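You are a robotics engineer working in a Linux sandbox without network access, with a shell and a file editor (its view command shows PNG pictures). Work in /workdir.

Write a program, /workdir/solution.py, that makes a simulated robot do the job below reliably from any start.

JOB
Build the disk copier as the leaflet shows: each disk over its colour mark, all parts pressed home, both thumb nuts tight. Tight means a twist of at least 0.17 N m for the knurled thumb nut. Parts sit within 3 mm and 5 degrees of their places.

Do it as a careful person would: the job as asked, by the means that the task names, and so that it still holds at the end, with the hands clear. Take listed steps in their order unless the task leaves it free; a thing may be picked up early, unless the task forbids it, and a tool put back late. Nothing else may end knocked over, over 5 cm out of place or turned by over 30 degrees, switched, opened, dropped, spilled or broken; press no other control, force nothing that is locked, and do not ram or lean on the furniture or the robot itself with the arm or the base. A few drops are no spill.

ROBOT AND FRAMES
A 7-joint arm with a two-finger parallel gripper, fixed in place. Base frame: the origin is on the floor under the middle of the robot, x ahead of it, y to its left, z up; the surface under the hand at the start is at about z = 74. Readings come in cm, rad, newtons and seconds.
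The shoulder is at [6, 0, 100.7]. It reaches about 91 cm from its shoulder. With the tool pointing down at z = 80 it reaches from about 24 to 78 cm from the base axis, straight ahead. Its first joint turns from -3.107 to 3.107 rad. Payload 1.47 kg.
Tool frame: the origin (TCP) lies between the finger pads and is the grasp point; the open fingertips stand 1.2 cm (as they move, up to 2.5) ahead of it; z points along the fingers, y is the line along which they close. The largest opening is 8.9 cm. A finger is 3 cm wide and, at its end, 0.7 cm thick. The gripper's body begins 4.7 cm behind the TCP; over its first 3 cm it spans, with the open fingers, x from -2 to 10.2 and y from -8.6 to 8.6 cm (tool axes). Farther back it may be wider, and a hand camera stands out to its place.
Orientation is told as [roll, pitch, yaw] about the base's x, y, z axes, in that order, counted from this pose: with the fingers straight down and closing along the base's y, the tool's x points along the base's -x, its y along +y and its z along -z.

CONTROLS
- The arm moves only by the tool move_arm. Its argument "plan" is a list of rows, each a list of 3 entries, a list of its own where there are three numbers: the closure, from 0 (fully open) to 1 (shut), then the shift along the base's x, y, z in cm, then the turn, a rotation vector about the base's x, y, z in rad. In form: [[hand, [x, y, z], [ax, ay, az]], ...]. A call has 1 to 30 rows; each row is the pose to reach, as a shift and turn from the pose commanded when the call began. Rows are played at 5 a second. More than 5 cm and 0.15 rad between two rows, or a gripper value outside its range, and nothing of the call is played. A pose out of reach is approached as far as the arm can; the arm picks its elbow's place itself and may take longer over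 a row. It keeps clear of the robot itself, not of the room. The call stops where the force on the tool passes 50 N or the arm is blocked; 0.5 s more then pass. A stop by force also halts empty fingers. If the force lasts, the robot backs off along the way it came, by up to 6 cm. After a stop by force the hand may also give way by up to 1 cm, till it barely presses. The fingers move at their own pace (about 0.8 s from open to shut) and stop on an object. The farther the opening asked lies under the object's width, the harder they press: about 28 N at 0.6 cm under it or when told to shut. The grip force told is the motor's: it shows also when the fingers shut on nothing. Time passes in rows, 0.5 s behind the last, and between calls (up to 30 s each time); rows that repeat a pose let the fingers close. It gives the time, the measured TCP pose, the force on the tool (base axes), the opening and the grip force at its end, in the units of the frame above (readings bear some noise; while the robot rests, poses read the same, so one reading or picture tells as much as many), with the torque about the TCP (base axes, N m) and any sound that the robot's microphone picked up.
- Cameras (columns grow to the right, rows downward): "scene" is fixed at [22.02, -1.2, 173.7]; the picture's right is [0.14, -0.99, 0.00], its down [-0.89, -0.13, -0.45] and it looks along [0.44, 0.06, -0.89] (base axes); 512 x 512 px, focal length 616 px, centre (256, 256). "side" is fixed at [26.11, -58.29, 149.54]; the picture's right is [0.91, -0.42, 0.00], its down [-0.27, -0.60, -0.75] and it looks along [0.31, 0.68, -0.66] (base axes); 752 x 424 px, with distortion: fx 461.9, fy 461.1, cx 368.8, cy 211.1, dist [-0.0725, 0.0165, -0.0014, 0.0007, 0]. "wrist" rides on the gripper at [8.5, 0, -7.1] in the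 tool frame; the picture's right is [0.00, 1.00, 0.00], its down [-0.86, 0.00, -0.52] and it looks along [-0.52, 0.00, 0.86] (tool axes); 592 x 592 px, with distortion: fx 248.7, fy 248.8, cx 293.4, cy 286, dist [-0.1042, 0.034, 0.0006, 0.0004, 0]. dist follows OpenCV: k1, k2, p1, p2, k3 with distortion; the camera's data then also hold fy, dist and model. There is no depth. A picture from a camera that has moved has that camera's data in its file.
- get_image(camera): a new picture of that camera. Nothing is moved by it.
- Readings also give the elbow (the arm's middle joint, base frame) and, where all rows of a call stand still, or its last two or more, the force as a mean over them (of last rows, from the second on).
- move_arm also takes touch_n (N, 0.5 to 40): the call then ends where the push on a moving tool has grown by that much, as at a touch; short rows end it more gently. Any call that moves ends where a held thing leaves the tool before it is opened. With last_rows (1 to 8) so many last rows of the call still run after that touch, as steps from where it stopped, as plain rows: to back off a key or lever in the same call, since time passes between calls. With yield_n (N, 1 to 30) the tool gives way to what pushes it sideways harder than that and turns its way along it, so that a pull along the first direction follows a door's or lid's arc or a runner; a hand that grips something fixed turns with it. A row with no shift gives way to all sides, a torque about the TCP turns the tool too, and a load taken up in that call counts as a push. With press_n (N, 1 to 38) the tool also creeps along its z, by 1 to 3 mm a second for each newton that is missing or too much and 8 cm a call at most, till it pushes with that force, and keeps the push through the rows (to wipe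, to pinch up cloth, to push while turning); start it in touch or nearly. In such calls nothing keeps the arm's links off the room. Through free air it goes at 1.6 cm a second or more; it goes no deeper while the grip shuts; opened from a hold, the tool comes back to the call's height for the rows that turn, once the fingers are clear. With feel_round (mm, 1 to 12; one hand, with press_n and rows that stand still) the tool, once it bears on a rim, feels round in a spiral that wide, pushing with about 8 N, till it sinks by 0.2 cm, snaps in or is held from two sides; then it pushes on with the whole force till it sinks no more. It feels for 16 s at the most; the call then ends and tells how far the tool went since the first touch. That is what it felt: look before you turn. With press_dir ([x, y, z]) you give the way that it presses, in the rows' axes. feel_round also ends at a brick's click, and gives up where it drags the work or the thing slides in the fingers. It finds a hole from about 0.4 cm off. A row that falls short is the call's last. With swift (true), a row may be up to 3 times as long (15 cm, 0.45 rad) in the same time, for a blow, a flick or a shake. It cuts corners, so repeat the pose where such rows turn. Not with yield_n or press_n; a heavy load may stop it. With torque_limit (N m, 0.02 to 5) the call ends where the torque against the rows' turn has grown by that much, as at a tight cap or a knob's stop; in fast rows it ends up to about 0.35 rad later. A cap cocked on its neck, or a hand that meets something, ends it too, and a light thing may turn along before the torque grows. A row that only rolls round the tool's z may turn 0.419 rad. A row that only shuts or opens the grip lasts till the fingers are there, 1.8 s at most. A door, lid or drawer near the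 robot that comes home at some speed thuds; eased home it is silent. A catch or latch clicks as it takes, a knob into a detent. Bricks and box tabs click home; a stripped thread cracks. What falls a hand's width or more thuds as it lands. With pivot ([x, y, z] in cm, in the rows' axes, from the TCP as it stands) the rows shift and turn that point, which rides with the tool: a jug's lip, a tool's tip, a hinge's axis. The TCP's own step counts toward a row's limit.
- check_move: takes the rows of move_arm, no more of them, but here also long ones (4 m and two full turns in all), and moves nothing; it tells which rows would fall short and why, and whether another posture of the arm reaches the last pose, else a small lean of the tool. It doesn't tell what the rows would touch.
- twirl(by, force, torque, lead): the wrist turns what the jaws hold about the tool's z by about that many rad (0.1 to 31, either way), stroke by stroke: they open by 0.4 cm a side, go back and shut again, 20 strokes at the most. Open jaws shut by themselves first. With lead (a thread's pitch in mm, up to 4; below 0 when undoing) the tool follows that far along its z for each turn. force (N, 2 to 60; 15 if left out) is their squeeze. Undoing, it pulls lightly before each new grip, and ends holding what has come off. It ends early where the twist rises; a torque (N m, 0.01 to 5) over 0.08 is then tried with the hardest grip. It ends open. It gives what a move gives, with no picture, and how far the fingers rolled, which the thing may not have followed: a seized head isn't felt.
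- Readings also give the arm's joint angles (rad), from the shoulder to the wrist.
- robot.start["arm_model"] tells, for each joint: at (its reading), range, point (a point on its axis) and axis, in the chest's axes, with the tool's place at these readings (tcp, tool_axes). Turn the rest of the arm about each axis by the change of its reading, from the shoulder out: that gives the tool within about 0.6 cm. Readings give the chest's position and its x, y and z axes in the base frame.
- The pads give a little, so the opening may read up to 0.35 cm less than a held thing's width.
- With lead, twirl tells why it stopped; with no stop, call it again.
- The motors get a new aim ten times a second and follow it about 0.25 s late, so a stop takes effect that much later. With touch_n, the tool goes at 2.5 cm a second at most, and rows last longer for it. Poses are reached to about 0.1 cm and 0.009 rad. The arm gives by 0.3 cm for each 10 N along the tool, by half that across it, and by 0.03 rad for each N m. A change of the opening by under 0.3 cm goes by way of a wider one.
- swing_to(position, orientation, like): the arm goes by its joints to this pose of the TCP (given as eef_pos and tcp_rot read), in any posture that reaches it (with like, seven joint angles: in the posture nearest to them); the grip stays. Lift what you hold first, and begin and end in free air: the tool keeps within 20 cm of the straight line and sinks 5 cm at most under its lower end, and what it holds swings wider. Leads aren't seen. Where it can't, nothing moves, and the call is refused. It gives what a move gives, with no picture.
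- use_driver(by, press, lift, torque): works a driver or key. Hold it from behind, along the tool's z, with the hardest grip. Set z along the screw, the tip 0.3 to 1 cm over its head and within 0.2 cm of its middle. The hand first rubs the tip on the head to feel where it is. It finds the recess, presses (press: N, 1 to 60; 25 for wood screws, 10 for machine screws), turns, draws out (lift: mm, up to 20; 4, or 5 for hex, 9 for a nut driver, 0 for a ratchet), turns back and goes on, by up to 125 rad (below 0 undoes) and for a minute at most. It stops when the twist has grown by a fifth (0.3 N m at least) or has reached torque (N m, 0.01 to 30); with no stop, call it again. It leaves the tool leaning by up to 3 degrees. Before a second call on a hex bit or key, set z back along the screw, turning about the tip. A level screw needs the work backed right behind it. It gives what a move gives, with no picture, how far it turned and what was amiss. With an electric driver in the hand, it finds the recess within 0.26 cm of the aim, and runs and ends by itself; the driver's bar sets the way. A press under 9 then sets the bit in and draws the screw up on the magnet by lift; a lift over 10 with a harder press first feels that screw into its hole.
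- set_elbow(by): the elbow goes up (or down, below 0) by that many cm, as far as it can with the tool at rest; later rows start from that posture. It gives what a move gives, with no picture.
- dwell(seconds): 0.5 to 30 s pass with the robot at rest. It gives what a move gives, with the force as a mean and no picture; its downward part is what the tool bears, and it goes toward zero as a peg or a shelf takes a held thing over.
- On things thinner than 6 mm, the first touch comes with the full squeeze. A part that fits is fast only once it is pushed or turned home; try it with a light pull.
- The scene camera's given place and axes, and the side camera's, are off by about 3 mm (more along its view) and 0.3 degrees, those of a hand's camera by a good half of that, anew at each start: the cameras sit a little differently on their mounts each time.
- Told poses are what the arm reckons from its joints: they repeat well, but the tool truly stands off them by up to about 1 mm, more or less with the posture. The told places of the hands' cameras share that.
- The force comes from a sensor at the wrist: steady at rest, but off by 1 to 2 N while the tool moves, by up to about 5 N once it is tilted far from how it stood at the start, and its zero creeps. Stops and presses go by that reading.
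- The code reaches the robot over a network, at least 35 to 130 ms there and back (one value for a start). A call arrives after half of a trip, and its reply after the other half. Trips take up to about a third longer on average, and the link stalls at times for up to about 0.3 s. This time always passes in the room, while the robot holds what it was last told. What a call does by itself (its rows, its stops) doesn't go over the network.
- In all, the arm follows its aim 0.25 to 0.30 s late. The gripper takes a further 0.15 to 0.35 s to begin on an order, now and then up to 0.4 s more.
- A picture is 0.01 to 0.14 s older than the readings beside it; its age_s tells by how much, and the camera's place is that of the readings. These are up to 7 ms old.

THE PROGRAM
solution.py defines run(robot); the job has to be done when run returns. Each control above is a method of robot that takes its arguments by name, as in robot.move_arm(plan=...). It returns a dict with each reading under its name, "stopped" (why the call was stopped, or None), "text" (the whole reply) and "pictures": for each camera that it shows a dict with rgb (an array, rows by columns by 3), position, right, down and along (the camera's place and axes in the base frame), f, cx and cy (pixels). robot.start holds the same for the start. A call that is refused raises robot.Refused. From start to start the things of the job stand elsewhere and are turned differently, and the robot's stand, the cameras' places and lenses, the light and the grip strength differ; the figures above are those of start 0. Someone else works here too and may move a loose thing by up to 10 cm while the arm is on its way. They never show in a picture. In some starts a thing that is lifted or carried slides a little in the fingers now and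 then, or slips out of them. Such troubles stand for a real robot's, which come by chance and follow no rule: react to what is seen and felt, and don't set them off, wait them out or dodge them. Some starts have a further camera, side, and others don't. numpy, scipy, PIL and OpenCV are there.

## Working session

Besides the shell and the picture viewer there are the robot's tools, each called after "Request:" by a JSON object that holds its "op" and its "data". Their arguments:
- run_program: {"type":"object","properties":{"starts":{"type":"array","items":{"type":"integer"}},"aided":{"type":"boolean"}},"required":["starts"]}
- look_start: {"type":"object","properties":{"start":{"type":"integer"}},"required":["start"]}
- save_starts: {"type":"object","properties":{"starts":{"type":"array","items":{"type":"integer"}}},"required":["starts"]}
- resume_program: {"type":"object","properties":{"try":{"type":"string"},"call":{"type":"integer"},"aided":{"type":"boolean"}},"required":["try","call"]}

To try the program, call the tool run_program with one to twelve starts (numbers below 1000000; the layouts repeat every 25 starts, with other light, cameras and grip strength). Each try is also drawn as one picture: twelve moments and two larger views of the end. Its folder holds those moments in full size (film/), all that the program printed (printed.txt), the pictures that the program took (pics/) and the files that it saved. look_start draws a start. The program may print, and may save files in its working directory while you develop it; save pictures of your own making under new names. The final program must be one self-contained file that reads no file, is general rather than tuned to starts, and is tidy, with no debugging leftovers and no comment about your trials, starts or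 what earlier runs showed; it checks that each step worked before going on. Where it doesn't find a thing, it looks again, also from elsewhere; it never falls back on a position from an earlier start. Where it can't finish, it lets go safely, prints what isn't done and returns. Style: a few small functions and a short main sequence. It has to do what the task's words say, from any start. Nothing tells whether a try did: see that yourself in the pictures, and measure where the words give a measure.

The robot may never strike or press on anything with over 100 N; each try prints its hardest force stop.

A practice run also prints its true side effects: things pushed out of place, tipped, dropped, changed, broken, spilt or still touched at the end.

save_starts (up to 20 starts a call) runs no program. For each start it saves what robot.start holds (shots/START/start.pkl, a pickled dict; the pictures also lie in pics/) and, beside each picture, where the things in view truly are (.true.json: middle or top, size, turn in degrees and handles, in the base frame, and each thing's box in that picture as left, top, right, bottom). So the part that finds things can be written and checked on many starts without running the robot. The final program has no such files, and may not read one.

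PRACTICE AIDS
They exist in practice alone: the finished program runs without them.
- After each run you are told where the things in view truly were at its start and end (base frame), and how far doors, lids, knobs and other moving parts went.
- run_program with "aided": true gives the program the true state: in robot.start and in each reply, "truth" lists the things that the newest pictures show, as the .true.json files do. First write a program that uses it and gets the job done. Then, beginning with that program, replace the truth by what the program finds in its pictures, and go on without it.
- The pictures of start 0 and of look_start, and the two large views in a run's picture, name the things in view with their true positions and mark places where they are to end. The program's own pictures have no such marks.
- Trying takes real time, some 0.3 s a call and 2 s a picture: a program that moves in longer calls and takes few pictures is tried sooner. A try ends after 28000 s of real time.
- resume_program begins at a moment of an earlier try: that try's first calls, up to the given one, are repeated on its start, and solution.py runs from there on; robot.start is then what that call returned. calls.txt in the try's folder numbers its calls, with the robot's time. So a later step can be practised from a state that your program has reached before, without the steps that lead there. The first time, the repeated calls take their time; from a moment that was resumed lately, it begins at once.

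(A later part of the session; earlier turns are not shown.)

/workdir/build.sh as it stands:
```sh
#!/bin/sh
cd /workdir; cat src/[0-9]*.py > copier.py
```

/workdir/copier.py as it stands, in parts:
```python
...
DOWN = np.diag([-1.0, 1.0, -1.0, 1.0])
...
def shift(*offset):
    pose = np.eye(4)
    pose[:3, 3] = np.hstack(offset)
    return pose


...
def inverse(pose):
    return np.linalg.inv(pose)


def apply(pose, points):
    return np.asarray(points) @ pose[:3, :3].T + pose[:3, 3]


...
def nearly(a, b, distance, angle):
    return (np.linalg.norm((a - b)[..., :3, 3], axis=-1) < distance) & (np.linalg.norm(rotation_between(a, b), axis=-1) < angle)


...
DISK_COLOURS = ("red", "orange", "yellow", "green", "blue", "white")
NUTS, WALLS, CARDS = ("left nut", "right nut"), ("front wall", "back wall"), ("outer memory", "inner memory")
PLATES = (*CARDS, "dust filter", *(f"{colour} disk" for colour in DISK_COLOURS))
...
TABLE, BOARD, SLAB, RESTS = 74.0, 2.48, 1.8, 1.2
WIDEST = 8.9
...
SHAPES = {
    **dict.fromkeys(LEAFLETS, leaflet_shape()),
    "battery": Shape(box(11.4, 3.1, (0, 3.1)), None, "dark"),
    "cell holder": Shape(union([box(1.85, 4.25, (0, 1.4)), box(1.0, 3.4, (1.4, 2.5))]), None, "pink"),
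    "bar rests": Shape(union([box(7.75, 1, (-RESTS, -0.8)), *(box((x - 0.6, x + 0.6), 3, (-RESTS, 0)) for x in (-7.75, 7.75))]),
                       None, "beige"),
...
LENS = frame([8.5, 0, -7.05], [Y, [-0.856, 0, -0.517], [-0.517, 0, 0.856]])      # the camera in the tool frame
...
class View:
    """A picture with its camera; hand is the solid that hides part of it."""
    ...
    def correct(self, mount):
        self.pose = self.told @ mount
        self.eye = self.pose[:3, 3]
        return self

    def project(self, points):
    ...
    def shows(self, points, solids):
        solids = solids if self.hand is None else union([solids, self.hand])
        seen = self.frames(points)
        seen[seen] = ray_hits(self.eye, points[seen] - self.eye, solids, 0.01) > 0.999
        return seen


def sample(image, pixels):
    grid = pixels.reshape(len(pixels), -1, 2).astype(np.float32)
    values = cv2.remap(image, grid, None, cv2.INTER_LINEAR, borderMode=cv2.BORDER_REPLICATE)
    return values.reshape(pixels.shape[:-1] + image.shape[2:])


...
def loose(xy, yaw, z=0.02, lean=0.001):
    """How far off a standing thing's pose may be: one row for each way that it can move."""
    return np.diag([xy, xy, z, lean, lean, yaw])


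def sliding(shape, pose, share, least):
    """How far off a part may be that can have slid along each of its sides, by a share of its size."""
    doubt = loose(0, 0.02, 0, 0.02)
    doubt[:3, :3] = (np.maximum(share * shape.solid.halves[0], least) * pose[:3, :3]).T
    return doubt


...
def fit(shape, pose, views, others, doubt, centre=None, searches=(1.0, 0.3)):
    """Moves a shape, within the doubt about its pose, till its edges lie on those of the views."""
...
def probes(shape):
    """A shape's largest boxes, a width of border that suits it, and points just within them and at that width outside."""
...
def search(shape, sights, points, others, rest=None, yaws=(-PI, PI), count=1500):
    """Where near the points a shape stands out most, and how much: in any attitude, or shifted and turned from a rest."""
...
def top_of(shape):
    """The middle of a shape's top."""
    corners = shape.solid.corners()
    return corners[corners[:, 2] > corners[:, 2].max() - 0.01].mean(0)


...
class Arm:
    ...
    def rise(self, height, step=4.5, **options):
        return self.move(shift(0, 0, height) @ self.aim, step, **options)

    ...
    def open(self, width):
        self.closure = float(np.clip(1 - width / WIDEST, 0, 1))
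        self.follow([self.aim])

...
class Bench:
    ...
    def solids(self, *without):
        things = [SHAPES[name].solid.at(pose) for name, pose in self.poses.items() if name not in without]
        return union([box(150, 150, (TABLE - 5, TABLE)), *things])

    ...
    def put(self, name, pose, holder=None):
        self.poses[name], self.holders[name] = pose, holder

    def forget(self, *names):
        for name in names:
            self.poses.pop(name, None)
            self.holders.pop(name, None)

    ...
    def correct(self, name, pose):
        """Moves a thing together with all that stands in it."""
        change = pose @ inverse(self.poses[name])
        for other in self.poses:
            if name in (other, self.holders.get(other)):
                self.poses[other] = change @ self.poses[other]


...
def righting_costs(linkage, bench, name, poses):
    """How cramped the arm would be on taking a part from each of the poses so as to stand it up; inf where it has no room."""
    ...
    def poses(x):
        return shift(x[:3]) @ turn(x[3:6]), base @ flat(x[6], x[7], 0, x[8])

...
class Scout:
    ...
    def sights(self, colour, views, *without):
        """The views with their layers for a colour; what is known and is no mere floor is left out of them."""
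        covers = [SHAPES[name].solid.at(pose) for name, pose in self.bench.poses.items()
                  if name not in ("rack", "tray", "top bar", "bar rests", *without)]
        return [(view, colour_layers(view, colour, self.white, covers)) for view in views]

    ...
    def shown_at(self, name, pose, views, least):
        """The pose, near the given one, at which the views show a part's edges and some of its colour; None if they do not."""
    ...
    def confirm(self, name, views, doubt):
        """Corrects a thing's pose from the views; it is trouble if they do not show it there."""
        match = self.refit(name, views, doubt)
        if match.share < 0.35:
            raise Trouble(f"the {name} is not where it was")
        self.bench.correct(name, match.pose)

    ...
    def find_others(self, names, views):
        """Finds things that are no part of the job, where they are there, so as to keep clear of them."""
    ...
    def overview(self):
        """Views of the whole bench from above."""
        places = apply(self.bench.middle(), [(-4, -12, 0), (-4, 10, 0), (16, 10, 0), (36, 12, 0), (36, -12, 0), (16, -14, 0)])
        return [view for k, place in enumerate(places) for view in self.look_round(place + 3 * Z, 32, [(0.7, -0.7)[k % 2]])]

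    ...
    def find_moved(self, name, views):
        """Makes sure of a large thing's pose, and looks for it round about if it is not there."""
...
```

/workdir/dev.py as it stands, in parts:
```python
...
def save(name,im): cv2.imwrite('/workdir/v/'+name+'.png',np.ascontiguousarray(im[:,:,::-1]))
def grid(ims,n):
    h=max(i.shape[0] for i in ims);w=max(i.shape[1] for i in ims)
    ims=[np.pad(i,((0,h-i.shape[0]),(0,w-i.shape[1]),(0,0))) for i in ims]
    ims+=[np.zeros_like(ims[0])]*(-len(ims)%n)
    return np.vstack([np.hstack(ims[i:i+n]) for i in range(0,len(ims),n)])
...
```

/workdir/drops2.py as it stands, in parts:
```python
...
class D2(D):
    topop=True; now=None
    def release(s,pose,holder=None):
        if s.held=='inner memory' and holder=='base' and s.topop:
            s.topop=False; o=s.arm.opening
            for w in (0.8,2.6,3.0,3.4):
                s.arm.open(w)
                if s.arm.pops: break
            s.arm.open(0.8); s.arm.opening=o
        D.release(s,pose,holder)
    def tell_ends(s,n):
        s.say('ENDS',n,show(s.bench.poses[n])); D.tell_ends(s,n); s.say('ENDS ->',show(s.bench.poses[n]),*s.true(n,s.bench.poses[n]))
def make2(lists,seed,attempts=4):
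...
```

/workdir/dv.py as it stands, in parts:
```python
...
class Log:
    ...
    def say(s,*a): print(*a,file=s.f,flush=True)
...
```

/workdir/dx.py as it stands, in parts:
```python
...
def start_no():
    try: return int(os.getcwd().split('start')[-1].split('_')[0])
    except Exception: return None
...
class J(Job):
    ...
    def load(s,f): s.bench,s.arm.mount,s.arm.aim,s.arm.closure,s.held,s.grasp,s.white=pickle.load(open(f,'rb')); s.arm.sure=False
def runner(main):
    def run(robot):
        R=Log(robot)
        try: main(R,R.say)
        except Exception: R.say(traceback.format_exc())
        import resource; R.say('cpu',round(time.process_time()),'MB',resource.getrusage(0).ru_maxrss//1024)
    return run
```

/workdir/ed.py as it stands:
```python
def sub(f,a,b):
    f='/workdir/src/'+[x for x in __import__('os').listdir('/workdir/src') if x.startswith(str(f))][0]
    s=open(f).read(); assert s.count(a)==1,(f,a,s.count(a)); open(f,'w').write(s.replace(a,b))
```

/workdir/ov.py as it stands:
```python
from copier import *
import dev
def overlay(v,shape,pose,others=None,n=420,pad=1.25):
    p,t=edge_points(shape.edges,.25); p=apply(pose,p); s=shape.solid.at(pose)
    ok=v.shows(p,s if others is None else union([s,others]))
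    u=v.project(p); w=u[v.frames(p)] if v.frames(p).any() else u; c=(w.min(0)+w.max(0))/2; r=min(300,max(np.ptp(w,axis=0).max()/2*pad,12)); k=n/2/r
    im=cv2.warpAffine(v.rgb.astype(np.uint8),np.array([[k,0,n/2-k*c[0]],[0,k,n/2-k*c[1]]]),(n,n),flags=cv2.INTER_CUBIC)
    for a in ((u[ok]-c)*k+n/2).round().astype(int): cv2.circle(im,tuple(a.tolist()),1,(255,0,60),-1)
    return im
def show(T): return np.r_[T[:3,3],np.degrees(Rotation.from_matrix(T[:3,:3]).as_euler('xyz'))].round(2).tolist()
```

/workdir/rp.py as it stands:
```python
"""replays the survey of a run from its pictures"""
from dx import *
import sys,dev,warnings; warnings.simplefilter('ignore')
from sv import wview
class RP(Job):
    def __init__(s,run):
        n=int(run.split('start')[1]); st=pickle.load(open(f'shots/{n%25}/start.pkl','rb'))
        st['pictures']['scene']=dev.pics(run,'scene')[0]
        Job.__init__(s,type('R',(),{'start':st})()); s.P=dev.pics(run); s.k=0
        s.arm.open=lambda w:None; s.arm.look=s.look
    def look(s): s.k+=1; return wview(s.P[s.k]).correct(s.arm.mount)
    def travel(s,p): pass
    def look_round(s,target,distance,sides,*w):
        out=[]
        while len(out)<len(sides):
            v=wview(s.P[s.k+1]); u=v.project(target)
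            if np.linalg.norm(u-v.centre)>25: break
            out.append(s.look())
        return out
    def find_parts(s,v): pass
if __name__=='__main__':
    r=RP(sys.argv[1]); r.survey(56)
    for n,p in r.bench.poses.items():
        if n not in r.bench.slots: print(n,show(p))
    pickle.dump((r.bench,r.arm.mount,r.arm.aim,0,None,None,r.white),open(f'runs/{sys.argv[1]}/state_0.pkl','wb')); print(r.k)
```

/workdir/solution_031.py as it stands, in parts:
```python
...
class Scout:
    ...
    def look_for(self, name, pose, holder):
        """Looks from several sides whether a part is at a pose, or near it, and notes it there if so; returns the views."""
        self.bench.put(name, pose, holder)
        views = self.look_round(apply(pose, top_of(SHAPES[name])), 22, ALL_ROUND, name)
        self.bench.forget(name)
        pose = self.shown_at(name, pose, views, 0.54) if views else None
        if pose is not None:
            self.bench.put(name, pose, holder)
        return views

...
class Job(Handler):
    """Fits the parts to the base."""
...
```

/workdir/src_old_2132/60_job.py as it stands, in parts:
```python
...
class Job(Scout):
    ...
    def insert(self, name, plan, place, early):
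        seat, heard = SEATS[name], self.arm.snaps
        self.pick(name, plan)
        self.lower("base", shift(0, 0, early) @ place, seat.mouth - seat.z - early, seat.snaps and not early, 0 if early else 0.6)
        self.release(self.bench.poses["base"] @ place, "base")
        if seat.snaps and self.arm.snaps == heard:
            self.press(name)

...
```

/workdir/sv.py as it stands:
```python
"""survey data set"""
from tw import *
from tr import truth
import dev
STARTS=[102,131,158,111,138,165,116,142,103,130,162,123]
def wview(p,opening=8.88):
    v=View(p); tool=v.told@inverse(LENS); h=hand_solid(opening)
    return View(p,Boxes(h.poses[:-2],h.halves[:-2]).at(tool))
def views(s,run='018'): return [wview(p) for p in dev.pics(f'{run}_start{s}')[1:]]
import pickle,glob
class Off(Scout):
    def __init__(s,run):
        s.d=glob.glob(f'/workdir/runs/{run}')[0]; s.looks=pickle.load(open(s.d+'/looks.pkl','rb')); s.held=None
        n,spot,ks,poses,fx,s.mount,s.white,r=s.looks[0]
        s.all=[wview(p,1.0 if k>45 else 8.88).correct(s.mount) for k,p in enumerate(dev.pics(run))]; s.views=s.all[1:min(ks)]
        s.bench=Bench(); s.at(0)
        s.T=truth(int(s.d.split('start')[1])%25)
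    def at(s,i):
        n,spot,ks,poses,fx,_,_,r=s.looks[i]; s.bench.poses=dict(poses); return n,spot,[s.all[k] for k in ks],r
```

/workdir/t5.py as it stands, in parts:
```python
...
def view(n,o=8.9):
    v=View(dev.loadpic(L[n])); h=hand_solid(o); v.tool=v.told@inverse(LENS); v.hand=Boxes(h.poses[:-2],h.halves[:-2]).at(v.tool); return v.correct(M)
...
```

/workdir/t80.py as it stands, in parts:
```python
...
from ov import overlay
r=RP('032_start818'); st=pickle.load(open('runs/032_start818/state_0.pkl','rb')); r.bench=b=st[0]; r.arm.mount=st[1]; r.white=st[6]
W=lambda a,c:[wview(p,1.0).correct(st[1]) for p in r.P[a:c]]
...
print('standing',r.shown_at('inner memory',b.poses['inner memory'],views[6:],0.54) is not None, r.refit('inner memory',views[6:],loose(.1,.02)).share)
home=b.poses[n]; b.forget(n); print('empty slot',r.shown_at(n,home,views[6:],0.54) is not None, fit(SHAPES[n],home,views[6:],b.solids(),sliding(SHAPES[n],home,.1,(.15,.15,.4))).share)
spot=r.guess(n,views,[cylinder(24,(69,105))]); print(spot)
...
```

```bash
cd /workdir && cat src/30_vision.py | sed -n 60,181p
```

```text
STEP = 0.5      # px between the samples of an edge profile


def edge_profiles(view, points, tangents, width):
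    """How strong an edge the picture has beside each point, from 0 to 1, and the way across it."""
    pixels = view.project(points)
    along = unit(view.project(points + 0.01 * tangents) - pixels)
    across = along[:, ::-1] * (1, -1)
    offsets = np.arange(-width - 1, width + 2) * STEP
    line = pixels[:, None] + offsets[:, None] * across[:, None]
    light = sample(cv2.LUT(view.rgb, LIGHT), np.stack([line + k * along[:, None] for k in (-1, 0, 1)], 1)).mean(1)
    level = ndimage.maximum_filter1d(light.mean(-1), 13, axis=1)[:, 1:-1] + 1e-4
    steps = np.linalg.norm(light[:, 2:] - light[:, :-2], axis=-1)
    return steps / (1.1 * level + 0.35 * level ** (1 - 1 / GAMMA)), across


Match = namedtuple("Match", "pose share count")      # share: of its edge points, how many were found


def twist(centre, amounts):
    """The motion by a shift and a turn about a centre."""
    return shift(centre + amounts[:3]) @ turn(amounts[3:]) @ shift(-centre)


def loose(xy, yaw, z=0.02, lean=0.001):
    """How far off a standing thing's pose may be: one row for each way that it can move."""
    return np.diag([xy, xy, z, lean, lean, yaw])


def sliding(shape, pose, share, least):
    """How far off a part may be that can have slid along each of its sides, by a share of its size."""
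    doubt = loose(0, 0.02, 0, 0.02)
    doubt[:3, :3] = (np.maximum(share * shape.solid.halves[0], least) * pose[:3, :3]).T
    return doubt


def observe(views, points, tangents, solids, motions, scale):
    """Edge profiles at the points that show, and the px by which each of the motions carries them."""
    shown = [(view, view.shows(points, solids)) for view in views]
    shown = [(view, seen) for view, seen in shown if seen.any()]
    if not shown:
        return np.zeros((0, 25)), np.zeros((0, len(motions)))
    slides = [np.stack([view.project(points[seen] + 1e-3 * m[seen]) - view.project(points[seen]) for m in motions], 1)
              * 1e3 for view, seen in shown]
    spread = scale * np.percentile(np.linalg.norm(np.concatenate(slides), axis=(1, 2)), 80)
    width = int(np.clip(2 * spread / STEP, 12, 120))
    found = [edge_profiles(view, points[seen], tangents[seen], width) for view, seen in shown]
    return (np.concatenate([strength for strength, _ in found]),
            np.concatenate([np.einsum("nki,ni->nk", s, across) for s, (_, across) in zip(slides, found)]))


def best_amounts(profiles, slopes, prior, scale):
    """A narrowing random search for the amounts of motion that bring most points on to edges."""
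    random = np.random.default_rng(0)
    telling = np.linalg.norm(slopes, axis=1)
    keep = random.permutation(np.flatnonzero(telling >= 0.15 * np.percentile(telling, 95)))[:900]
    support, slopes = profiles[keep] / (profiles[keep] + 0.15), slopes[keep] / STEP
    rows, middle = np.arange(len(support))[:, None], support.shape[1] // 2
    tries = np.zeros((1, len(prior)))
    for count, size in ((1500, 1.0), (500, 0.35), (300, 0.12), (200, 0.05)):
        blur = np.clip(0.2 * size * scale * np.median(np.linalg.norm(slopes, axis=1)), 0.6, 4)
        sharp = ndimage.gaussian_filter1d(support, blur, axis=1) - ndimage.gaussian_filter1d(support, 7, axis=1)
        sharp[:, [0, -1]] = 0
        fresh = tries[np.arange(count) % len(tries)] + size * scale * random.normal(size=(count, len(prior)))
        tries = np.concatenate([tries, fresh])
        places = np.clip(np.rint(slopes @ tries.T).astype(int) + middle, 0, 2 * middle)
        scores = sharp[rows, places].mean(0) * np.exp(-0.02 * ((tries + prior) ** 2).sum(1))
        tries = tries[np.argsort(-scores)[:12]]
    return tries[0]


def nearest_edges(profiles):
    """For each profile, how many px off its nearest clear edge lies, and how clear it is."""
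    offsets = (np.arange(profiles.shape[1]) - profiles.shape[1] // 2) * STEP
    peaks = np.where(profiles >= ndimage.maximum_filter1d(profiles, 3, axis=1), profiles / (profiles + 0.15), 0)
    at = np.clip((peaks * np.exp(-offsets ** 2 / 4.5)).argmax(1), 1, len(offsets) - 2)
    rows = np.arange(len(profiles))
    a, b, c = (profiles[rows, at + k] for k in (-1, 0, 1))
    fine = np.clip((a - c) / (2 * (a - 2 * b + c) - 1e-9), -1, 1)
    return offsets[at] + fine * STEP, np.clip((b - 0.03) / 0.07, 0, 1)


def polish(offsets, weights, slopes, prior):
    """Robust least squares for the amounts of motion that close the offsets."""
    amounts = np.zeros(len(prior))
    for _ in range(8):
        w = weights / (1 + ((offsets - slopes @ amounts) / 0.6) ** 2)
        amounts = np.linalg.solve(slopes.T @ (w[:, None] * slopes) + 4 * np.eye(len(prior)),
                                  slopes.T @ (w * offsets) - 4 * prior)
    return amounts


def fit(shape, pose, views, others, doubt, centre=None, searches=(1.0, 0.3)):
    """Moves a shape, within the doubt about its pose, till its edges lie on those of the views."""
    length = np.linalg.norm(shape.edges[:, 1] - shape.edges[:, 0], axis=1).sum()
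    points, tangents = edge_points(shape.edges, np.clip(length / 500, 0.2, 0.6))
    centre = apply(pose, middle_of(shape)) if centre is None else centre
    total, now = np.zeros(len(doubt)), pose
    for scale in (*searches, 0, 0):
        world = apply(now, points)
        motions = [way[:3] + np.cross(way[3:], world - centre) for way in doubt]
        profiles, slopes = observe(views, world, tangents @ now[:3, :3].T, union([others, shape.solid.at(now)]),
                                   motions, scale)
        if len(profiles) < 12:
            return Match(pose, 0.0, 0)
        if scale:
            total += best_amounts(profiles, slopes, total, scale)
        else:
            offsets, weights = nearest_edges(profiles)
            amounts = polish(offsets, weights, slopes, total)
            total += amounts
        now = twist(centre, total @ doubt) @ pose
    return Match(now, float((weights * np.exp(-(offsets - slopes @ amounts) ** 2 / 1.0)).mean()), len(weights))


def middle_of(shape):
    corners = shape.solid.corners()
    return (corners.min(0) + corners.max(0)) / 2
```

```bash
cd /workdir && python - <<'E'
from ed import sub
sub(55,'''        bench, views = self.bench, self.overview()
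        for large in ("base", "tray", "rack"):
            self.find_moved(large, views)
''','''        self.arm.open(WIDEST)
        bench, views = self.bench, self.overview()
        for large in ("base", "tray", "rack"):
            self.find_moved(large, views)
        self.find_others(SPARES, views)
''')
sub(55,'self.find_others(("battery", "cell holder"), views)','self.find_others(SPARES, views)')
sub(55,'''            pose, merit = search(shape, self.sights(shape.colour, views), points, self.bench.solids(), shift(TABLE * Z), yaws)
''','''            sights, others = self.sights(shape.colour, views, name), self.bench.solids(name)
            pose, merit = search(shape, sights, points, others, shift(TABLE * Z), yaws)
''')
sub(20,'''LEAFLETS = ("first leaflet", "second leaflet", "third leaflet")
''','''LEAFLETS, SPARES = ("first leaflet", "second leaflet", "third leaflet"), ("battery", "cell holder")
''')
sub(60,'''            drawbacks = np.zeros(len(goals)) if holder else righting_costs(self.linkage, self.bench, name, goals)
''','''            drawbacks = np.zeros(len(goals)) if holder else righting_costs(self.linkage, self.bench, name, goals)
            drawbacks[nearly(goals, self.bench.poses[name], 0 if holder else 6, 0.4)] = np.inf
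''')
sub(60,'arm.rise(-0.5, 0.1, touch_n=10)','arm.rise(-0.8, 0.1, touch_n=15)')
E
./build.sh; cat > t82.py <<'E'
from rp import *
r=RP('032_start818'); st=pickle.load(open('runs/032_start818/state_0.pkl','rb')); r.bench=b=st[0]; r.arm.mount=st[1]; r.white=st[6]
W=lambda a,c:[wview(p,1.0).correct(st[1]) for p in r.P[a:c]]
for k in range(46,62):
    v=View(r.P[k]); print(k,show(v.told@inverse(LENS)@DOWN), v.project(apply(b.poses['outer memory'],top_of(SHAPES['outer memory']))).round())
n='outer memory'
r.confirm('tray',W(47,53),loose(.5,.03,.001))
V=W(53,57)
for a in (51,53,55):
    V=W(a,a+4)
    p=b.poses['inner memory']; b.forget('inner memory')
    print(a,'standing',r.shown_at('inner memory',p,V,0.54) is not None, fit(SHAPES[n],p,V,b.solids(),sliding(SHAPES[n],p,.1,(.15,.15,.4))).share); b.put('inner memory',p,'tray')
    home=b.poses[n]; b.forget(n); print('empty slot',r.shown_at(n,home,V,0.54) is not None, fit(SHAPES[n],home,V,b.solids(),sliding(SHAPES[n],home,.1,(.15,.15,.4))).share); b.put(n,home,'tray')
E
python t82.py
```

```text
46 [48.61, -2.92, 82.23, 0.19, 7.63, 83.19] [-10000. -10000.]
47 [68.1, -28.83, 94.27, -0.12, -22.41, 2.04] [293. 180.]
48 [68.06, -28.75, 81.14, -0.13, -22.41, 2.04] [291. 314.]
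49 [44.21, -2.53, 97.32, 0.06, -0.16, 44.17] [-16. 227.]
50 [65.62, 7.81, 97.37, -0.11, 0.11, -37.56] [135. 374.]
51 [64.57, -20.58, 97.3, -0.01, 0.06, 25.57] [209. 232.]
52 [69.03, -25.1, 94.72, -0.24, -14.28, -68.75] [280. 226.]
53 [41.64, -36.9, 97.29, 0.1, -0.11, -0.12] [341. 386.]
54 [44.07, -9.82, 97.3, -0.06, -0.1, -61.96] [369. 389.]
55 [66.37, -29.76, 89.52, 0.07, 0.13, 21.2] [292. 286.]
56 [69.0, -28.6, 89.94, 0.13, 14.28, 112.95] [293. 285.]
57 [68.86, -28.76, 89.89, 0.12, 14.09, -160.92] [294. 285.]
58 [67.98, -25.98, 89.57, -0.27, -0.12, -69.2] [294. 287.]
59 [65.79, -13.91, 87.59, 0.07, 0.13, 35.12] [ 87. 191.]
60 [70.61, -14.66, 87.64, 0.12, -0.07, 126.68] [458. 108.]
61 [71.42, -10.14, 87.61, -0.05, -0.09, -147.12] [430. 371.]
51 standing True 0.595206851780932
empty slot False 0.34102491200107327
53 standing False 0.5723621254005234
empty slot False 0.40160540165051617
55 standing True 0.5717952715062518
empty slot False 0.6524220446232277
```

```bash
cd /workdir && cat > t83.py <<'E'
from rp import *
from ov import overlay
r=RP('032_start818'); st=pickle.load(open('runs/032_start818/state_0.pkl','rb')); r.bench=b=st[0]; r.arm.mount=st[1]; r.white=st[6]
W=lambda a,c:[wview(p,1.0).correct(st[1]) for p in r.P[a:c]]
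r.confirm('tray',W(49,55),loose(.5,.03,.001))
def test(name,V,show_=False):
    pose,h=b.home(name); b.forget(name)
    shape, others = SHAPES[name], b.solids(name)
    match = fit(shape, pose, V, others, sliding(shape, pose, 0.1, (0.15, 0.15, 0.4)))
    points = apply(match.pose, probes(shape)[2])
    tints = np.concatenate([sample(layers, view.project(points))[view.shows(points, others), 0] for view, layers in r.sights(shape.colour, V, *b.poses)])
    print(name,round(match.share,2),'tint',round(float(tints.mean()),2),len(tints),show(inverse(pose)@match.pose))
    if name!='outer memory': b.put(name,pose,h)
    return match.pose
b.forget('outer memory')
for a in (55,):
    V=W(a,a+4); p=test('inner memory',V); q=test('outer memory',V)
    dev.save('a',dev.grid([overlay(v,SHAPES['inner memory'],p,n=200) for v in V]+[overlay(v,SHAPES['inner memory'],q,n=200) for v in V],4))
for k in range(59,len(r.P)-3):
    if all(np.linalg.norm(View(r.P[k+i]).project(apply(b.home('outer memory')[0],top_of(SHAPES['outer memory'])))-(293,286))<10 for i in range(4)):
        V=W(k,k+4); print(k); test('inner memory',V); test('outer memory',V)
E
python t83.py
```

```text
inner memory 0.57 tint 0.16 151 [0.0, 0.08, -0.01, 0.1, -0.23, 0.14]
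outer memory 0.65 tint 0.0 16 [0.04, 0.12, -1.68, -0.13, -0.06, 0.03]
83
inner memory 0.59 tint 0.15 150 [-0.03, 0.06, -0.0, 0.11, -0.41, 0.16]
outer memory 0.67 tint 0.0 16 [0.02, 0.15, -1.69, -0.06, -0.14, 0.01]
115
inner memory 0.58 tint 0.16 154 [-0.04, 0.08, -0.05, 0.13, -0.19, 0.32]
outer memory 0.42 tint 0.0 63 [0.01, -0.22, -1.26, 0.0, 0.0, 0.2]
146
inner memory 0.53 tint 0.18 151 [-0.03, 0.11, -0.07, 0.07, -0.33, 0.45]
outer memory 0.56 tint 0.0 16 [0.03, 0.1, -1.75, 0.06, 0.0, 0.19]
180
inner memory 0.57 tint 0.17 150 [-0.01, 0.08, -0.01, -0.02, -0.58, 0.29]
outer memory 0.67 tint 0.0 16 [0.02, -0.0, -1.69, -0.03, -0.15, 0.03]
```

View /workdir/v/a.png

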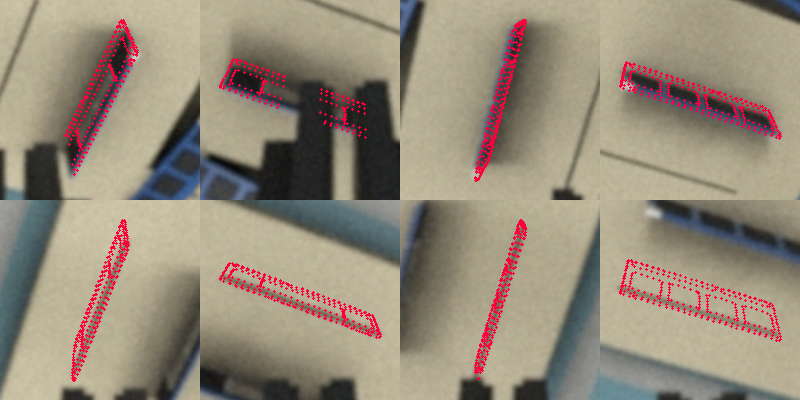

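```bash
cd /workdir && python - <<'E'
from ed import sub
sub(55,'pose = self.shown_at(name, pose, views, 0.54) if views else None','pose = self.shown_at(name, pose, views, 0.46 if name in CARDS else 0.54) if views else None')
E
./build.sh; sed -i 's/topop=True; now=None/topop=False; now=None/' drops2.py
cat > old810.py <<'E'
"""dev: the old program with logging of plans"""
import sys; sys.path.insert(0,'/workdir')
import solution_031 as S, pickle, numpy as np
from ov import show
from dv import Log
def go(R,say):
    class L(S.Job):
        def dump(s,f): pickle.dump((s.bench.poses,s.bench.holders,s.bench.slots,s.missed,s.arm.mount,s.white),open(f,'wb'))
        def survey(s,r):
            S.Job.survey(s,r); s.dump('survey.pkl')
            for n,p in s.bench.poses.items(): say('AT',n,show(p))
        def plan(s,n,*a):
            p=L.__mro__[1].plan(s,n,*a); say('PLAN',n,round(p.cost,2),show(s.bench.poses[n])); 
            if p.cost==np.inf: s.dump(f'inf_{R.n}.pkl')
            return p
        def install(s,n): say('STEP',n,R.n); L.__mro__[1].install(s,n)
    base=S.Job
    L.survey=lambda s,r:(base.survey(s,r),s.dump('survey.pkl'),[say('AT',n,show(p)) for n,p in s.bench.poses.items()])[0]
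    S.Job=L; S.ATTEMPTS=2; S.run(R)
E
cat > solution.py <<'E'
import sys; sys.path.insert(0,'/workdir')
from drops2 import *
L={326:([],['outer memory','inner memory']),327:([],['outer memory','inner memory']),333:(['outer memory'],['inner memory','dust filter']),
   335:([],['outer memory','dust filter']),343:(['outer memory'],['inner memory','dust filter']),346:(['front wall','back wall'],['dust filter','yellow disk'])}
def run(robot):
    n=start_no()
    if n==810:
        import old810; return runner(old810.go)(robot)
    if n==835:
        import full; return full.run(robot)
    return make2(lambda n:L[n],77,3)(robot)
E
python -c "
import old810, solution, copier; print('ok')"
```

```text
ok
```

Request:
{"op": "run_program", "data": {"starts": [326,327,333,335,343,346,810,835], "aided": true}}

```text
start 326: the program ran to its end; ended at 586 s after 252 calls; force stops 0; side effects: none; picture: runs/033_start326/film.png
truly, at the start (base frame, cm): disk copier base middle [44.3, -4.9, 81.9], turned -46.0 degrees; ribbed guide wall middle [62.7, 17.5, 78.8], turned -89.0 degrees; ribbed guide wall middle [57.2, 17.4, 78.8], turned -89.0 degrees; square case fan middle [39.9, -29.3, 77.0], turned 88.0 degrees; white dust filter middle [51.5, 17.3, 78.3], turned 1.0 degrees; top bar middle [63.0, -6.5, 75.5], turned -82.0 degrees; copier memory module middle [69.3, -30.0, 76.3], turned -90.0 degrees; copier memory module middle [69.3, -34.0, 76.3], turned -90.0 degrees; gold heat sink middle [69.6, -16.8, 75.2], turned -60.0 degrees; black power module middle [52.1, -32.6, 76.7], turned -123.0 degrees; purple boot stick middle [52.8, -24.6, 77.2], turned -90.0 degrees; red disk caddy middle [71.5, 16.4, 80.1], turned -89.0 degrees; orange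 disk caddy middle [71.4, 23.6, 80.1], turned -89.0 degrees; yellow disk caddy middle [71.6, 11.6, 80.1], turned -89.0 degrees; green disk caddy middle [71.5, 18.8, 80.1], turned -89.0 degrees; blue disk caddy middle [71.5, 14.0, 80.1], turned -89.0 degrees
truly, at the end (base frame, cm): disk copier base middle [44.3, -4.9, 81.9], turned -46.0 degrees; ribbed guide wall middle [62.7, 17.5, 78.8], turned -89.0 degrees; ribbed guide wall middle [57.2, 17.4, 78.8], turned -89.0 degrees; square case fan middle [39.9, -29.3, 77.0], turned 88.0 degrees; white dust filter middle [51.5, 17.3, 78.3], turned 1.0 degrees; top bar middle [63.0, -6.5, 75.5], turned -82.0 degrees; copier memory module middle [49.6, -10.3, 78.2], turned -46.0 degrees; copier memory module middle [57.8, 25.8, 75.1], turned 91.0 degrees; gold heat sink middle [69.6, -16.8, 75.2], turned -60.0 degrees; black power module middle [52.1, -32.6, 76.7], turned -123.0 degrees; purple boot stick middle [52.8, -24.6, 77.2], turned -90.0 degrees; red disk caddy middle [71.5, 16.4, 80.1], turned -89.0 degrees; orange disk caddy middle [71.4, 23.6, 80.1], turned -89.0 degrees; yellow disk caddy middle [71.6, 11.6, 80.1], turned -89.0 degrees; green disk caddy middle [71.5, 18.8, 80.1], turned -89.0 degrees; blue disk caddy middle [71.5, 14.0, 80.1], turned -89.0 degrees
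Trouble with the outer memory: dev drop.
outer memory ok
Trouble with the inner memory: dev drop.
Trouble with the inner memory: the inner memory is not where it was.
Trouble with the inner memory: the fingers did not get the inner memory.
inner memory FAILED

start 327: the program ran to its end; ended at 470 s after 213 calls; force stops 0; side effects: none; picture: runs/033_start327/film.png
truly, at the start (base frame, cm): disk copier base middle [43.4, -10.6, 81.9], turned -180.0 degrees; ribbed guide wall middle [61.5, 11.9, 78.8], turned -94.0 degrees; ribbed guide wall middle [56.0, 12.2, 78.8], turned -94.0 degrees; square case fan middle [42.2, -22.0, 77.0], turned 77.0 degrees; white dust filter middle [50.3, 12.6, 78.3], turned -4.0 degrees; top bar middle [65.5, -11.3, 75.5], turned -85.0 degrees; copier memory module middle [69.3, -35.0, 76.3], turned -90.0 degrees; copier memory module middle [69.3, -39.0, 76.3], turned -90.0 degrees; gold heat sink middle [57.0, -46.7, 75.2], turned -7.0 degrees; black power module middle [64.5, -6.7, 76.7], turned 171.0 degrees; purple boot stick middle [52.8, -29.6, 77.2], turned -90.0 degrees; red disk caddy middle [70.2, 10.1, 80.1], turned -94.0 degrees; orange disk caddy middle [70.6, 17.3, 80.1], turned -94.0 degrees; yellow disk caddy middle [69.9, 5.3, 80.1], turned -94.0 degrees; green disk caddy middle [70.3, 12.5, 80.1], turned -94.0 degrees; blue disk caddy middle [70.0, 7.7, 80.1], turned -94.0 degrees
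truly, at the end (base frame, cm): disk copier base middle [43.4, -10.6, 81.9], turned -180.0 degrees; ribbed guide wall middle [61.5, 11.9, 78.8], turned -94.0 degrees; ribbed guide wall middle [56.0, 12.2, 78.8], turned -94.0 degrees; square case fan middle [42.2, -22.0, 77.0], turned 77.0 degrees; white dust filter middle [50.3, 12.6, 78.3], turned -4.0 degrees; top bar middle [65.5, -11.3, 75.5], turned -85.0 degrees; copier memory module middle [35.9, -10.7, 78.2], turned -180.0 degrees; copier memory module middle [37.8, -10.6, 78.2], turned -180.0 degrees; gold heat sink middle [57.0, -46.7, 75.2], turned -7.0 degrees; black power module middle [64.5, -6.7, 76.7], turned 171.0 degrees; purple boot stick middle [52.8, -29.6, 77.2], turned -90.0 degrees; red disk caddy middle [70.2, 10.1, 80.1], turned -94.0 degrees; orange disk caddy middle [70.6, 17.3, 80.1], turned -94.0 degrees; yellow disk caddy middle [69.9, 5.3, 80.1], turned -94.0 degrees; green disk caddy middle [70.3, 12.5, 80.1], turned -94.0 degrees; blue disk caddy middle [70.0, 7.7, 80.1], turned -94.0 degrees
Trouble with the outer memory: dev drop.
outer memory ok
Trouble with the inner memory: dev drop.
inner memory ok

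start 333: the program ran to its end; ended at 1381 s after 487 calls; force stops 0; side effects: none; picture: runs/033_start333/film.png
truly, at the start (base frame, cm): disk copier base middle [36.5, 11.8, 81.9], turned -173.0 degrees; ribbed guide wall middle [62.5, 27.6, 78.8], turned -90.0 degrees; ribbed guide wall middle [57.0, 27.6, 78.8], turned -90.0 degrees; square case fan middle [49.3, -0.6, 77.0], turned -40.0 degrees; white dust filter middle [51.3, 27.6, 78.3], turned 0.0 degrees; top bar middle [68.4, 2.2, 75.5], turned -94.0 degrees; copier memory module middle [62.5, -23.0, 76.3], turned -92.0 degrees; copier memory module middle [62.4, -27.0, 76.3], turned -92.0 degrees; gold heat sink middle [63.8, 14.1, 75.2], turned -45.0 degrees; black power module middle [61.6, 4.4, 74.9], turned 80.0 degrees; purple boot stick middle [46.2, -16.9, 77.2], turned -92.0 degrees; red disk caddy middle [71.3, 26.4, 80.1], turned -90.0 degrees; orange disk caddy middle [71.3, 33.6, 80.1], turned -90.0 degrees; yellow disk caddy middle [71.3, 21.6, 80.1], turned -90.0 degrees; green disk caddy middle [71.3, 28.8, 80.1], turned -90.0 degrees; blue disk caddy middle [71.3, 24.0, 80.1], turned -90.0 degrees
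truly, at the end (base frame, cm): disk copier base middle [36.5, 11.8, 81.9], turned -173.0 degrees; ribbed guide wall middle [62.5, 27.6, 78.8], turned -90.0 degrees; ribbed guide wall middle [57.0, 27.6, 78.8], turned -90.0 degrees; square case fan middle [49.3, -0.6, 77.0], turned -40.0 degrees; white dust filter middle [47.9, 27.6, 75.7], turned -180.0 degrees; top bar middle [68.4, 2.2, 75.5], turned -94.0 degrees; copier memory module middle [32.7, 11.6, 77.3], turned -173.0 degrees; copier memory module middle [29.1, 10.9, 78.2], turned -173.0 degrees; gold heat sink middle [63.8, 14.1, 75.2], turned -45.0 degrees; black power module middle [61.6, 4.4, 74.9], turned 80.0 degrees; purple boot stick middle [46.2, -16.9, 77.2], turned -92.0 degrees; red disk caddy middle [71.3, 26.4, 80.1], turned -90.0 degrees; orange disk caddy middle [71.3, 33.6, 80.1], turned -90.0 degrees; yellow disk caddy middle [71.3, 21.6, 80.1], turned -90.0 degrees; green disk caddy middle [71.3, 28.8, 80.1], turned -90.0 degrees; blue disk caddy middle [71.3, 24.0, 80.1], turned -90.0 degrees
outer memory ok
Trouble with the inner memory: dev drop.
Trouble with the inner memory: the inner memory does not go home.
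Trouble with the inner memory: the inner memory was not found.
inner memory FAILED
Trouble with the dust filter: dev drop.
Trouble with the dust filter: the dust filter was not found.
Trouble with the dust filter: the dust filter was not found.
dust filter FAILED

start 335: the program ran to its end; ended at 426 s after 194 calls; force stops 0; side effects: none; picture: runs/033_start335/film.png
truly, at the start (base frame, cm): disk copier base middle [43.7, 5.8, 81.9], turned 4.0 degrees; ribbed guide wall middle [62.5, 22.6, 78.8], turned -90.0 degrees; ribbed guide wall middle [57.0, 22.6, 78.8], turned -90.0 degrees; square case fan middle [44.7, -7.8, 77.0], turned -78.0 degrees; white dust filter middle [51.3, 22.6, 78.3], turned 0.0 degrees; top bar middle [65.4, -1.0, 75.5], turned -85.0 degrees; copier memory module middle [64.3, -25.2, 76.3], turned -91.0 degrees; copier memory module middle [64.2, -29.2, 76.3], turned -91.0 degrees; gold heat sink middle [46.7, -35.6, 75.0], turned 63.0 degrees; black power module middle [70.7, -5.2, 75.1], turned 7.0 degrees; purple boot stick middle [47.9, -19.3, 77.2], turned -91.0 degrees; red disk caddy middle [71.3, 21.4, 80.1], turned -90.0 degrees; orange disk caddy middle [71.3, 28.6, 80.1], turned -90.0 degrees; yellow disk caddy middle [71.3, 16.6, 80.1], turned -90.0 degrees; green disk caddy middle [71.3, 23.8, 80.1], turned -90.0 degrees; blue disk caddy middle [71.3, 19.0, 80.1], turned -90.0 degrees
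truly, at the end (base frame, cm): disk copier base middle [43.7, 5.8, 81.9], turned 4.0 degrees; ribbed guide wall middle [62.5, 22.6, 78.8], turned -90.0 degrees; ribbed guide wall middle [57.2, 22.6, 78.8], turned -90.0 degrees; square case fan middle [44.7, -7.8, 77.0], turned -78.0 degrees; white dust filter middle [34.0, 5.1, 80.4], turned -175.0 degrees; top bar middle [65.4, -1.0, 75.5], turned -85.0 degrees; copier memory module middle [51.2, 6.4, 78.2], turned 4.0 degrees; copier memory module middle [73.2, -25.8, 75.1], turned -1.0 degrees; gold heat sink middle [46.7, -35.6, 75.0], turned 63.0 degrees; black power module middle [70.7, -5.2, 75.1], turned 7.0 degrees; purple boot stick middle [47.8, -19.2, 77.2], turned -91.0 degrees; red disk caddy middle [71.3, 21.4, 80.1], turned -90.0 degrees; orange disk caddy middle [71.3, 28.6, 80.1], turned -90.0 degrees; yellow disk caddy middle [71.3, 16.6, 80.1], turned -90.0 degrees; green disk caddy middle [71.3, 23.8, 80.1], turned -90.0 degrees; blue disk caddy middle [71.3, 19.0, 80.1], turned -90.0 degrees
Trouble with the outer memory: dev drop.
outer memory ok
Trouble with the dust filter: dev drop.
dust filter ok

start 343: the program ran to its end; ended at 1202 s after 467 calls; force stops 0; side effects: none; picture: runs/033_start343/film.png
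truly, at the start (base frame, cm): disk copier base middle [38.6, -5.1, 81.9], turned -7.0 degrees; ribbed guide wall middle [62.5, 22.6, 78.8], turned -90.0 degrees; ribbed guide wall middle [57.0, 22.6, 78.8], turned -90.0 degrees; square case fan middle [59.2, 2.2, 77.0], turned -93.0 degrees; white dust filter middle [51.3, 22.6, 78.3], turned 0.0 degrees; top bar middle [69.0, -0.3, 75.5], turned -88.0 degrees; copier memory module middle [69.1, -24.8, 76.3], turned -88.0 degrees; copier memory module middle [69.2, -28.8, 76.3], turned -88.0 degrees; gold heat sink middle [61.4, 8.8, 75.0], turned -70.0 degrees; black power module middle [68.2, -12.6, 76.7], turned 164.0 degrees; purple boot stick middle [52.4, -19.9, 77.2], turned -88.0 degrees; red disk caddy middle [71.3, 21.4, 80.1], turned -90.0 degrees; orange disk caddy middle [71.3, 28.6, 80.1], turned -90.0 degrees; yellow disk caddy middle [71.3, 16.6, 80.1], turned -90.0 degrees; green disk caddy middle [71.3, 23.8, 80.1], turned -90.0 degrees; blue disk caddy middle [71.3, 19.0, 80.1], turned -90.0 degrees
truly, at the end (base frame, cm): disk copier base middle [38.6, -5.1, 81.9], turned -7.0 degrees; ribbed guide wall middle [62.5, 22.6, 78.8], turned -90.0 degrees; ribbed guide wall middle [57.0, 22.6, 78.8], turned -90.0 degrees; square case fan middle [59.2, 2.2, 77.0], turned -93.0 degrees; white dust filter middle [51.3, 22.0, 78.9], turned 0.0 degrees; top bar middle [69.0, -0.3, 75.5], turned -88.0 degrees; copier memory module middle [53.3, 31.2, 74.9], turned -90.0 degrees; copier memory module middle [46.1, -5.9, 78.2], turned -7.0 degrees; gold heat sink middle [61.4, 8.8, 75.0], turned -70.0 degrees; black power module middle [68.2, -12.6, 76.7], turned 164.0 degrees; purple boot stick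 middle [52.4, -19.9, 77.2], turned -88.0 degrees; red disk caddy middle [71.3, 21.4, 80.1], turned -90.0 degrees; orange disk caddy middle [71.3, 28.6, 80.1], turned -90.0 degrees; yellow disk caddy middle [71.3, 16.6, 80.1], turned -90.0 degrees; green disk caddy middle [71.3, 23.8, 80.1], turned -90.0 degrees; blue disk caddy middle [71.3, 19.0, 80.1], turned -90.0 degrees
outer memory ok
Trouble with the inner memory: dev drop.
Trouble with the inner memory: there is no clear way for the arm.
Trouble with the inner memory: the inner memory is not where it was.
inner memory FAILED
Trouble with the dust filter: dev drop.
Trouble with the dust filter: the dust filter was not found.
Trouble with the dust filter: the dust filter was not found.
dust filter FAILED

start 346: the program ran to its end; ended at 1385 s after 632 calls; force stops 0; side effects: none; picture: runs/033_start346/film.png
truly, at the start (base frame, cm): disk copier base middle [58.1, -1.2, 81.9], turned -89.0 degrees; ribbed guide wall middle [59.6, 22.5, 78.8], turned -88.0 degrees; ribbed guide wall middle [54.1, 22.3, 78.8], turned -88.0 degrees; square case fan middle [39.1, 5.0, 77.0], turned 158.0 degrees; white dust filter middle [48.4, 22.2, 78.3], turned 2.0 degrees; top bar middle [69.6, -0.5, 75.5], turned -92.0 degrees; copier memory module middle [69.1, -26.0, 76.3], turned -92.0 degrees; copier memory module middle [69.0, -30.0, 76.3], turned -92.0 degrees; gold heat sink middle [46.5, 9.1, 75.0], turned -13.0 degrees; black power module middle [70.8, -3.0, 76.7], turned -65.0 degrees; purple boot stick middle [52.7, -20.1, 77.2], turned -92.0 degrees; red disk caddy middle [68.4, 21.6, 80.1], turned -88.0 degrees; orange disk caddy middle [68.2, 28.8, 80.1], turned -88.0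 degrees; yellow disk caddy middle [68.5, 16.8, 80.1], turned -88.0 degrees; green disk caddy middle [68.3, 24.0, 80.1], turned -88.0 degrees; blue disk caddy middle [68.5, 19.2, 80.1], turned -88.0 degrees
truly, at the end (base frame, cm): disk copier base middle [58.1, -1.2, 81.9], turned -89.0 degrees; ribbed guide wall middle [61.6, -0.3, 79.4], turned -89.0 degrees; ribbed guide wall middle [54.7, -0.2, 80.1], turned 91.0 degrees; square case fan middle [39.1, 5.0, 77.0], turned 158.0 degrees; white dust filter middle [47.2, -12.1, 74.2], turned -134.0 degrees; top bar middle [69.6, -0.5, 75.5], turned -92.0 degrees; copier memory module middle [69.1, -26.0, 76.3], turned -92.0 degrees; copier memory module middle [69.0, -30.0, 76.3], turned -92.0 degrees; gold heat sink middle [46.5, 9.1, 75.0], turned -13.0 degrees; black power module middle [70.8, -3.0, 76.7], turned -65.0 degrees; purple boot stick middle [52.7, -20.1, 77.2], turned -92.0 degrees; red disk caddy middle [68.4, 21.6, 80.1], turned -88.0 degrees; orange disk caddy middle [68.2, 28.8, 80.1], turned -88.0 degrees; yellow disk caddy middle [56.0, -28.0, 81.5], turned 45.0 degrees; green disk caddy middle [68.3, 24.0, 80.1], turned -88.0 degrees; blue disk caddy middle [68.5, 19.2, 80.1], turned -88.0 degrees
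Trouble with the dust filter: dev drop.
Trouble with the dust filter: the dust filter does not go in.
Trouble with the dust filter: the dust filter was not found.
dust filter FAILED
front wall ok
back wall ok
Trouble with the yellow disk: dev drop.
Trouble with the yellow disk: the yellow disk is not where it was.
Trouble with the yellow disk: the yellow disk does not go in.
yellow disk FAILED

start 810: the program ran to its end; ended at 1741 s after 712 calls; force stops 0; side effects: none; picture: runs/033_start810/film.png
truly, at the start (base frame, cm): disk copier base middle [43.7, 5.8, 81.9], turned 4.0 degrees; ribbed guide wall middle [62.5, 22.6, 78.8], turned -90.0 degrees; ribbed guide wall middle [57.0, 22.6, 78.8], turned -90.0 degrees; square case fan middle [44.7, -7.8, 77.0], turned -78.0 degrees; white dust filter middle [51.3, 22.6, 78.3], turned 0.0 degrees; top bar middle [65.4, -1.0, 75.5], turned -85.0 degrees; copier memory module middle [64.3, -25.2, 76.3], turned -91.0 degrees; copier memory module middle [64.2, -29.2, 76.3], turned -91.0 degrees; gold heat sink middle [46.7, -35.6, 75.0], turned 63.0 degrees; black power module middle [70.7, -5.2, 75.1], turned 7.0 degrees; purple boot stick middle [47.9, -19.3, 77.2], turned -91.0 degrees; red disk caddy middle [71.3, 21.4, 80.1], turned -90.0 degrees; orange disk caddy middle [71.3, 28.6, 80.1], turned -90.0 degrees; yellow disk caddy middle [71.3, 16.6, 80.1], turned -90.0 degrees; green disk caddy middle [71.3, 23.8, 80.1], turned -90.0 degrees; blue disk caddy middle [71.3, 19.0, 80.1], turned -90.0 degrees
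truly, at the end (base frame, cm): disk copier base middle [43.7, 5.8, 81.9], turned 4.0 degrees; ribbed guide wall middle [42.7, 9.3, 79.4], turned 4.0 degrees; ribbed guide wall middle [43.2, 2.3, 79.4], turned -176.0 degrees; square case fan middle [36.4, 5.3, 79.5], turned 4.0 degrees; white dust filter middle [34.0, 5.1, 80.4], turned 5.0 degrees; top bar middle [43.7, 5.8, 89.0], turned -176.0 degrees; copier memory module middle [49.3, 6.2, 78.2], turned 4.0 degrees; copier memory module middle [51.2, 6.4, 78.2], turned 4.0 degrees; gold heat sink middle [53.3, 9.3, 77.7], turned 4.0 degrees; black power module middle [53.8, 3.7, 77.7], turned -177.0 degrees; purple boot stick middle [32.7, 1.6, 78.9], turned 4.0 degrees; red disk caddy middle [38.8, 5.5, 82.9], turned 4.0 degrees; orange disk caddy middle [40.5, 5.6, 82.9], turned 4.0 degrees; yellow disk caddy middle [42.1, 5.7, 82.9], turned 4.0 degrees; green disk caddy middle [43.8, 5.8, 82.9], turned 4.0 degrees; blue disk caddy middle [45.5, 6.0, 82.9], turned 4.0 degrees
The copier is built, and both nuts are tight.

start 835: the program ran to its end; ended at 2272 s after 885 calls; force stops 0; side effects: none; picture: runs/033_start835/film.png
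truly, at the start (base frame, cm): disk copier base middle [43.7, 5.8, 81.9], turned 4.0 degrees; ribbed guide wall middle [62.5, 22.6, 78.8], turned -90.0 degrees; ribbed guide wall middle [57.0, 22.6, 78.8], turned -90.0 degrees; square case fan middle [44.7, -7.8, 77.0], turned -78.0 degrees; white dust filter middle [51.3, 22.6, 78.3], turned 0.0 degrees; top bar middle [65.4, -1.0, 75.5], turned -85.0 degrees; copier memory module middle [64.3, -25.2, 76.3], turned -91.0 degrees; copier memory module middle [64.2, -29.2, 76.3], turned -91.0 degrees; gold heat sink middle [46.7, -35.6, 75.0], turned 63.0 degrees; black power module middle [70.7, -5.2, 75.1], turned 7.0 degrees; purple boot stick middle [47.9, -19.4, 77.2], turned -91.0 degrees; red disk caddy middle [71.3, 21.4, 80.1], turned -90.0 degrees; orange disk caddy middle [71.3, 28.6, 80.1], turned -90.0 degrees; yellow disk caddy middle [71.3, 16.6, 80.1], turned -90.0 degrees; green disk caddy middle [71.3, 23.8, 80.1], turned -90.0 degrees; blue disk caddy middle [71.3, 19.0, 80.1], turned -90.0 degrees
truly, at the end (base frame, cm): disk copier base middle [43.7, 5.8, 81.9], turned 4.0 degrees; ribbed guide wall middle [42.7, 9.2, 79.4], turned 4.0 degrees; ribbed guide wall middle [43.2, 2.2, 79.4], turned -176.0 degrees; square case fan middle [36.3, 5.2, 79.5], turned -176.0 degrees; white dust filter middle [34.0, 5.1, 80.4], turned 4.0 degrees; top bar middle [43.6, 5.8, 89.0], turned -176.0 degrees; copier memory module middle [49.3, 6.2, 78.2], turned 4.0 degrees; copier memory module middle [51.2, 6.3, 78.2], turned 4.0 degrees; gold heat sink middle [53.3, 9.3, 77.7], turned 4.0 degrees; black power module middle [53.7, 3.7, 77.6], turned -176.0 degrees; purple boot stick middle [32.7,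 1.6, 78.9], turned -175.0 degrees; red disk caddy middle [38.7, 5.4, 82.9], turned 4.0 degrees; orange disk caddy middle [40.4, 5.6, 82.9], turned 4.0 degrees; yellow disk caddy middle [42.1, 5.7, 82.9], turned 4.0 degrees; green disk caddy middle [43.8, 5.8, 82.9], turned 4.0 degrees; blue disk caddy middle [45.5, 5.9, 82.9], turned 4.0 degrees
Trouble with the power module: the power module is not where it was.
Trouble with the right nut: the fingers cannot get at the right nut.
The copier is built, and both nuts are tight.
```

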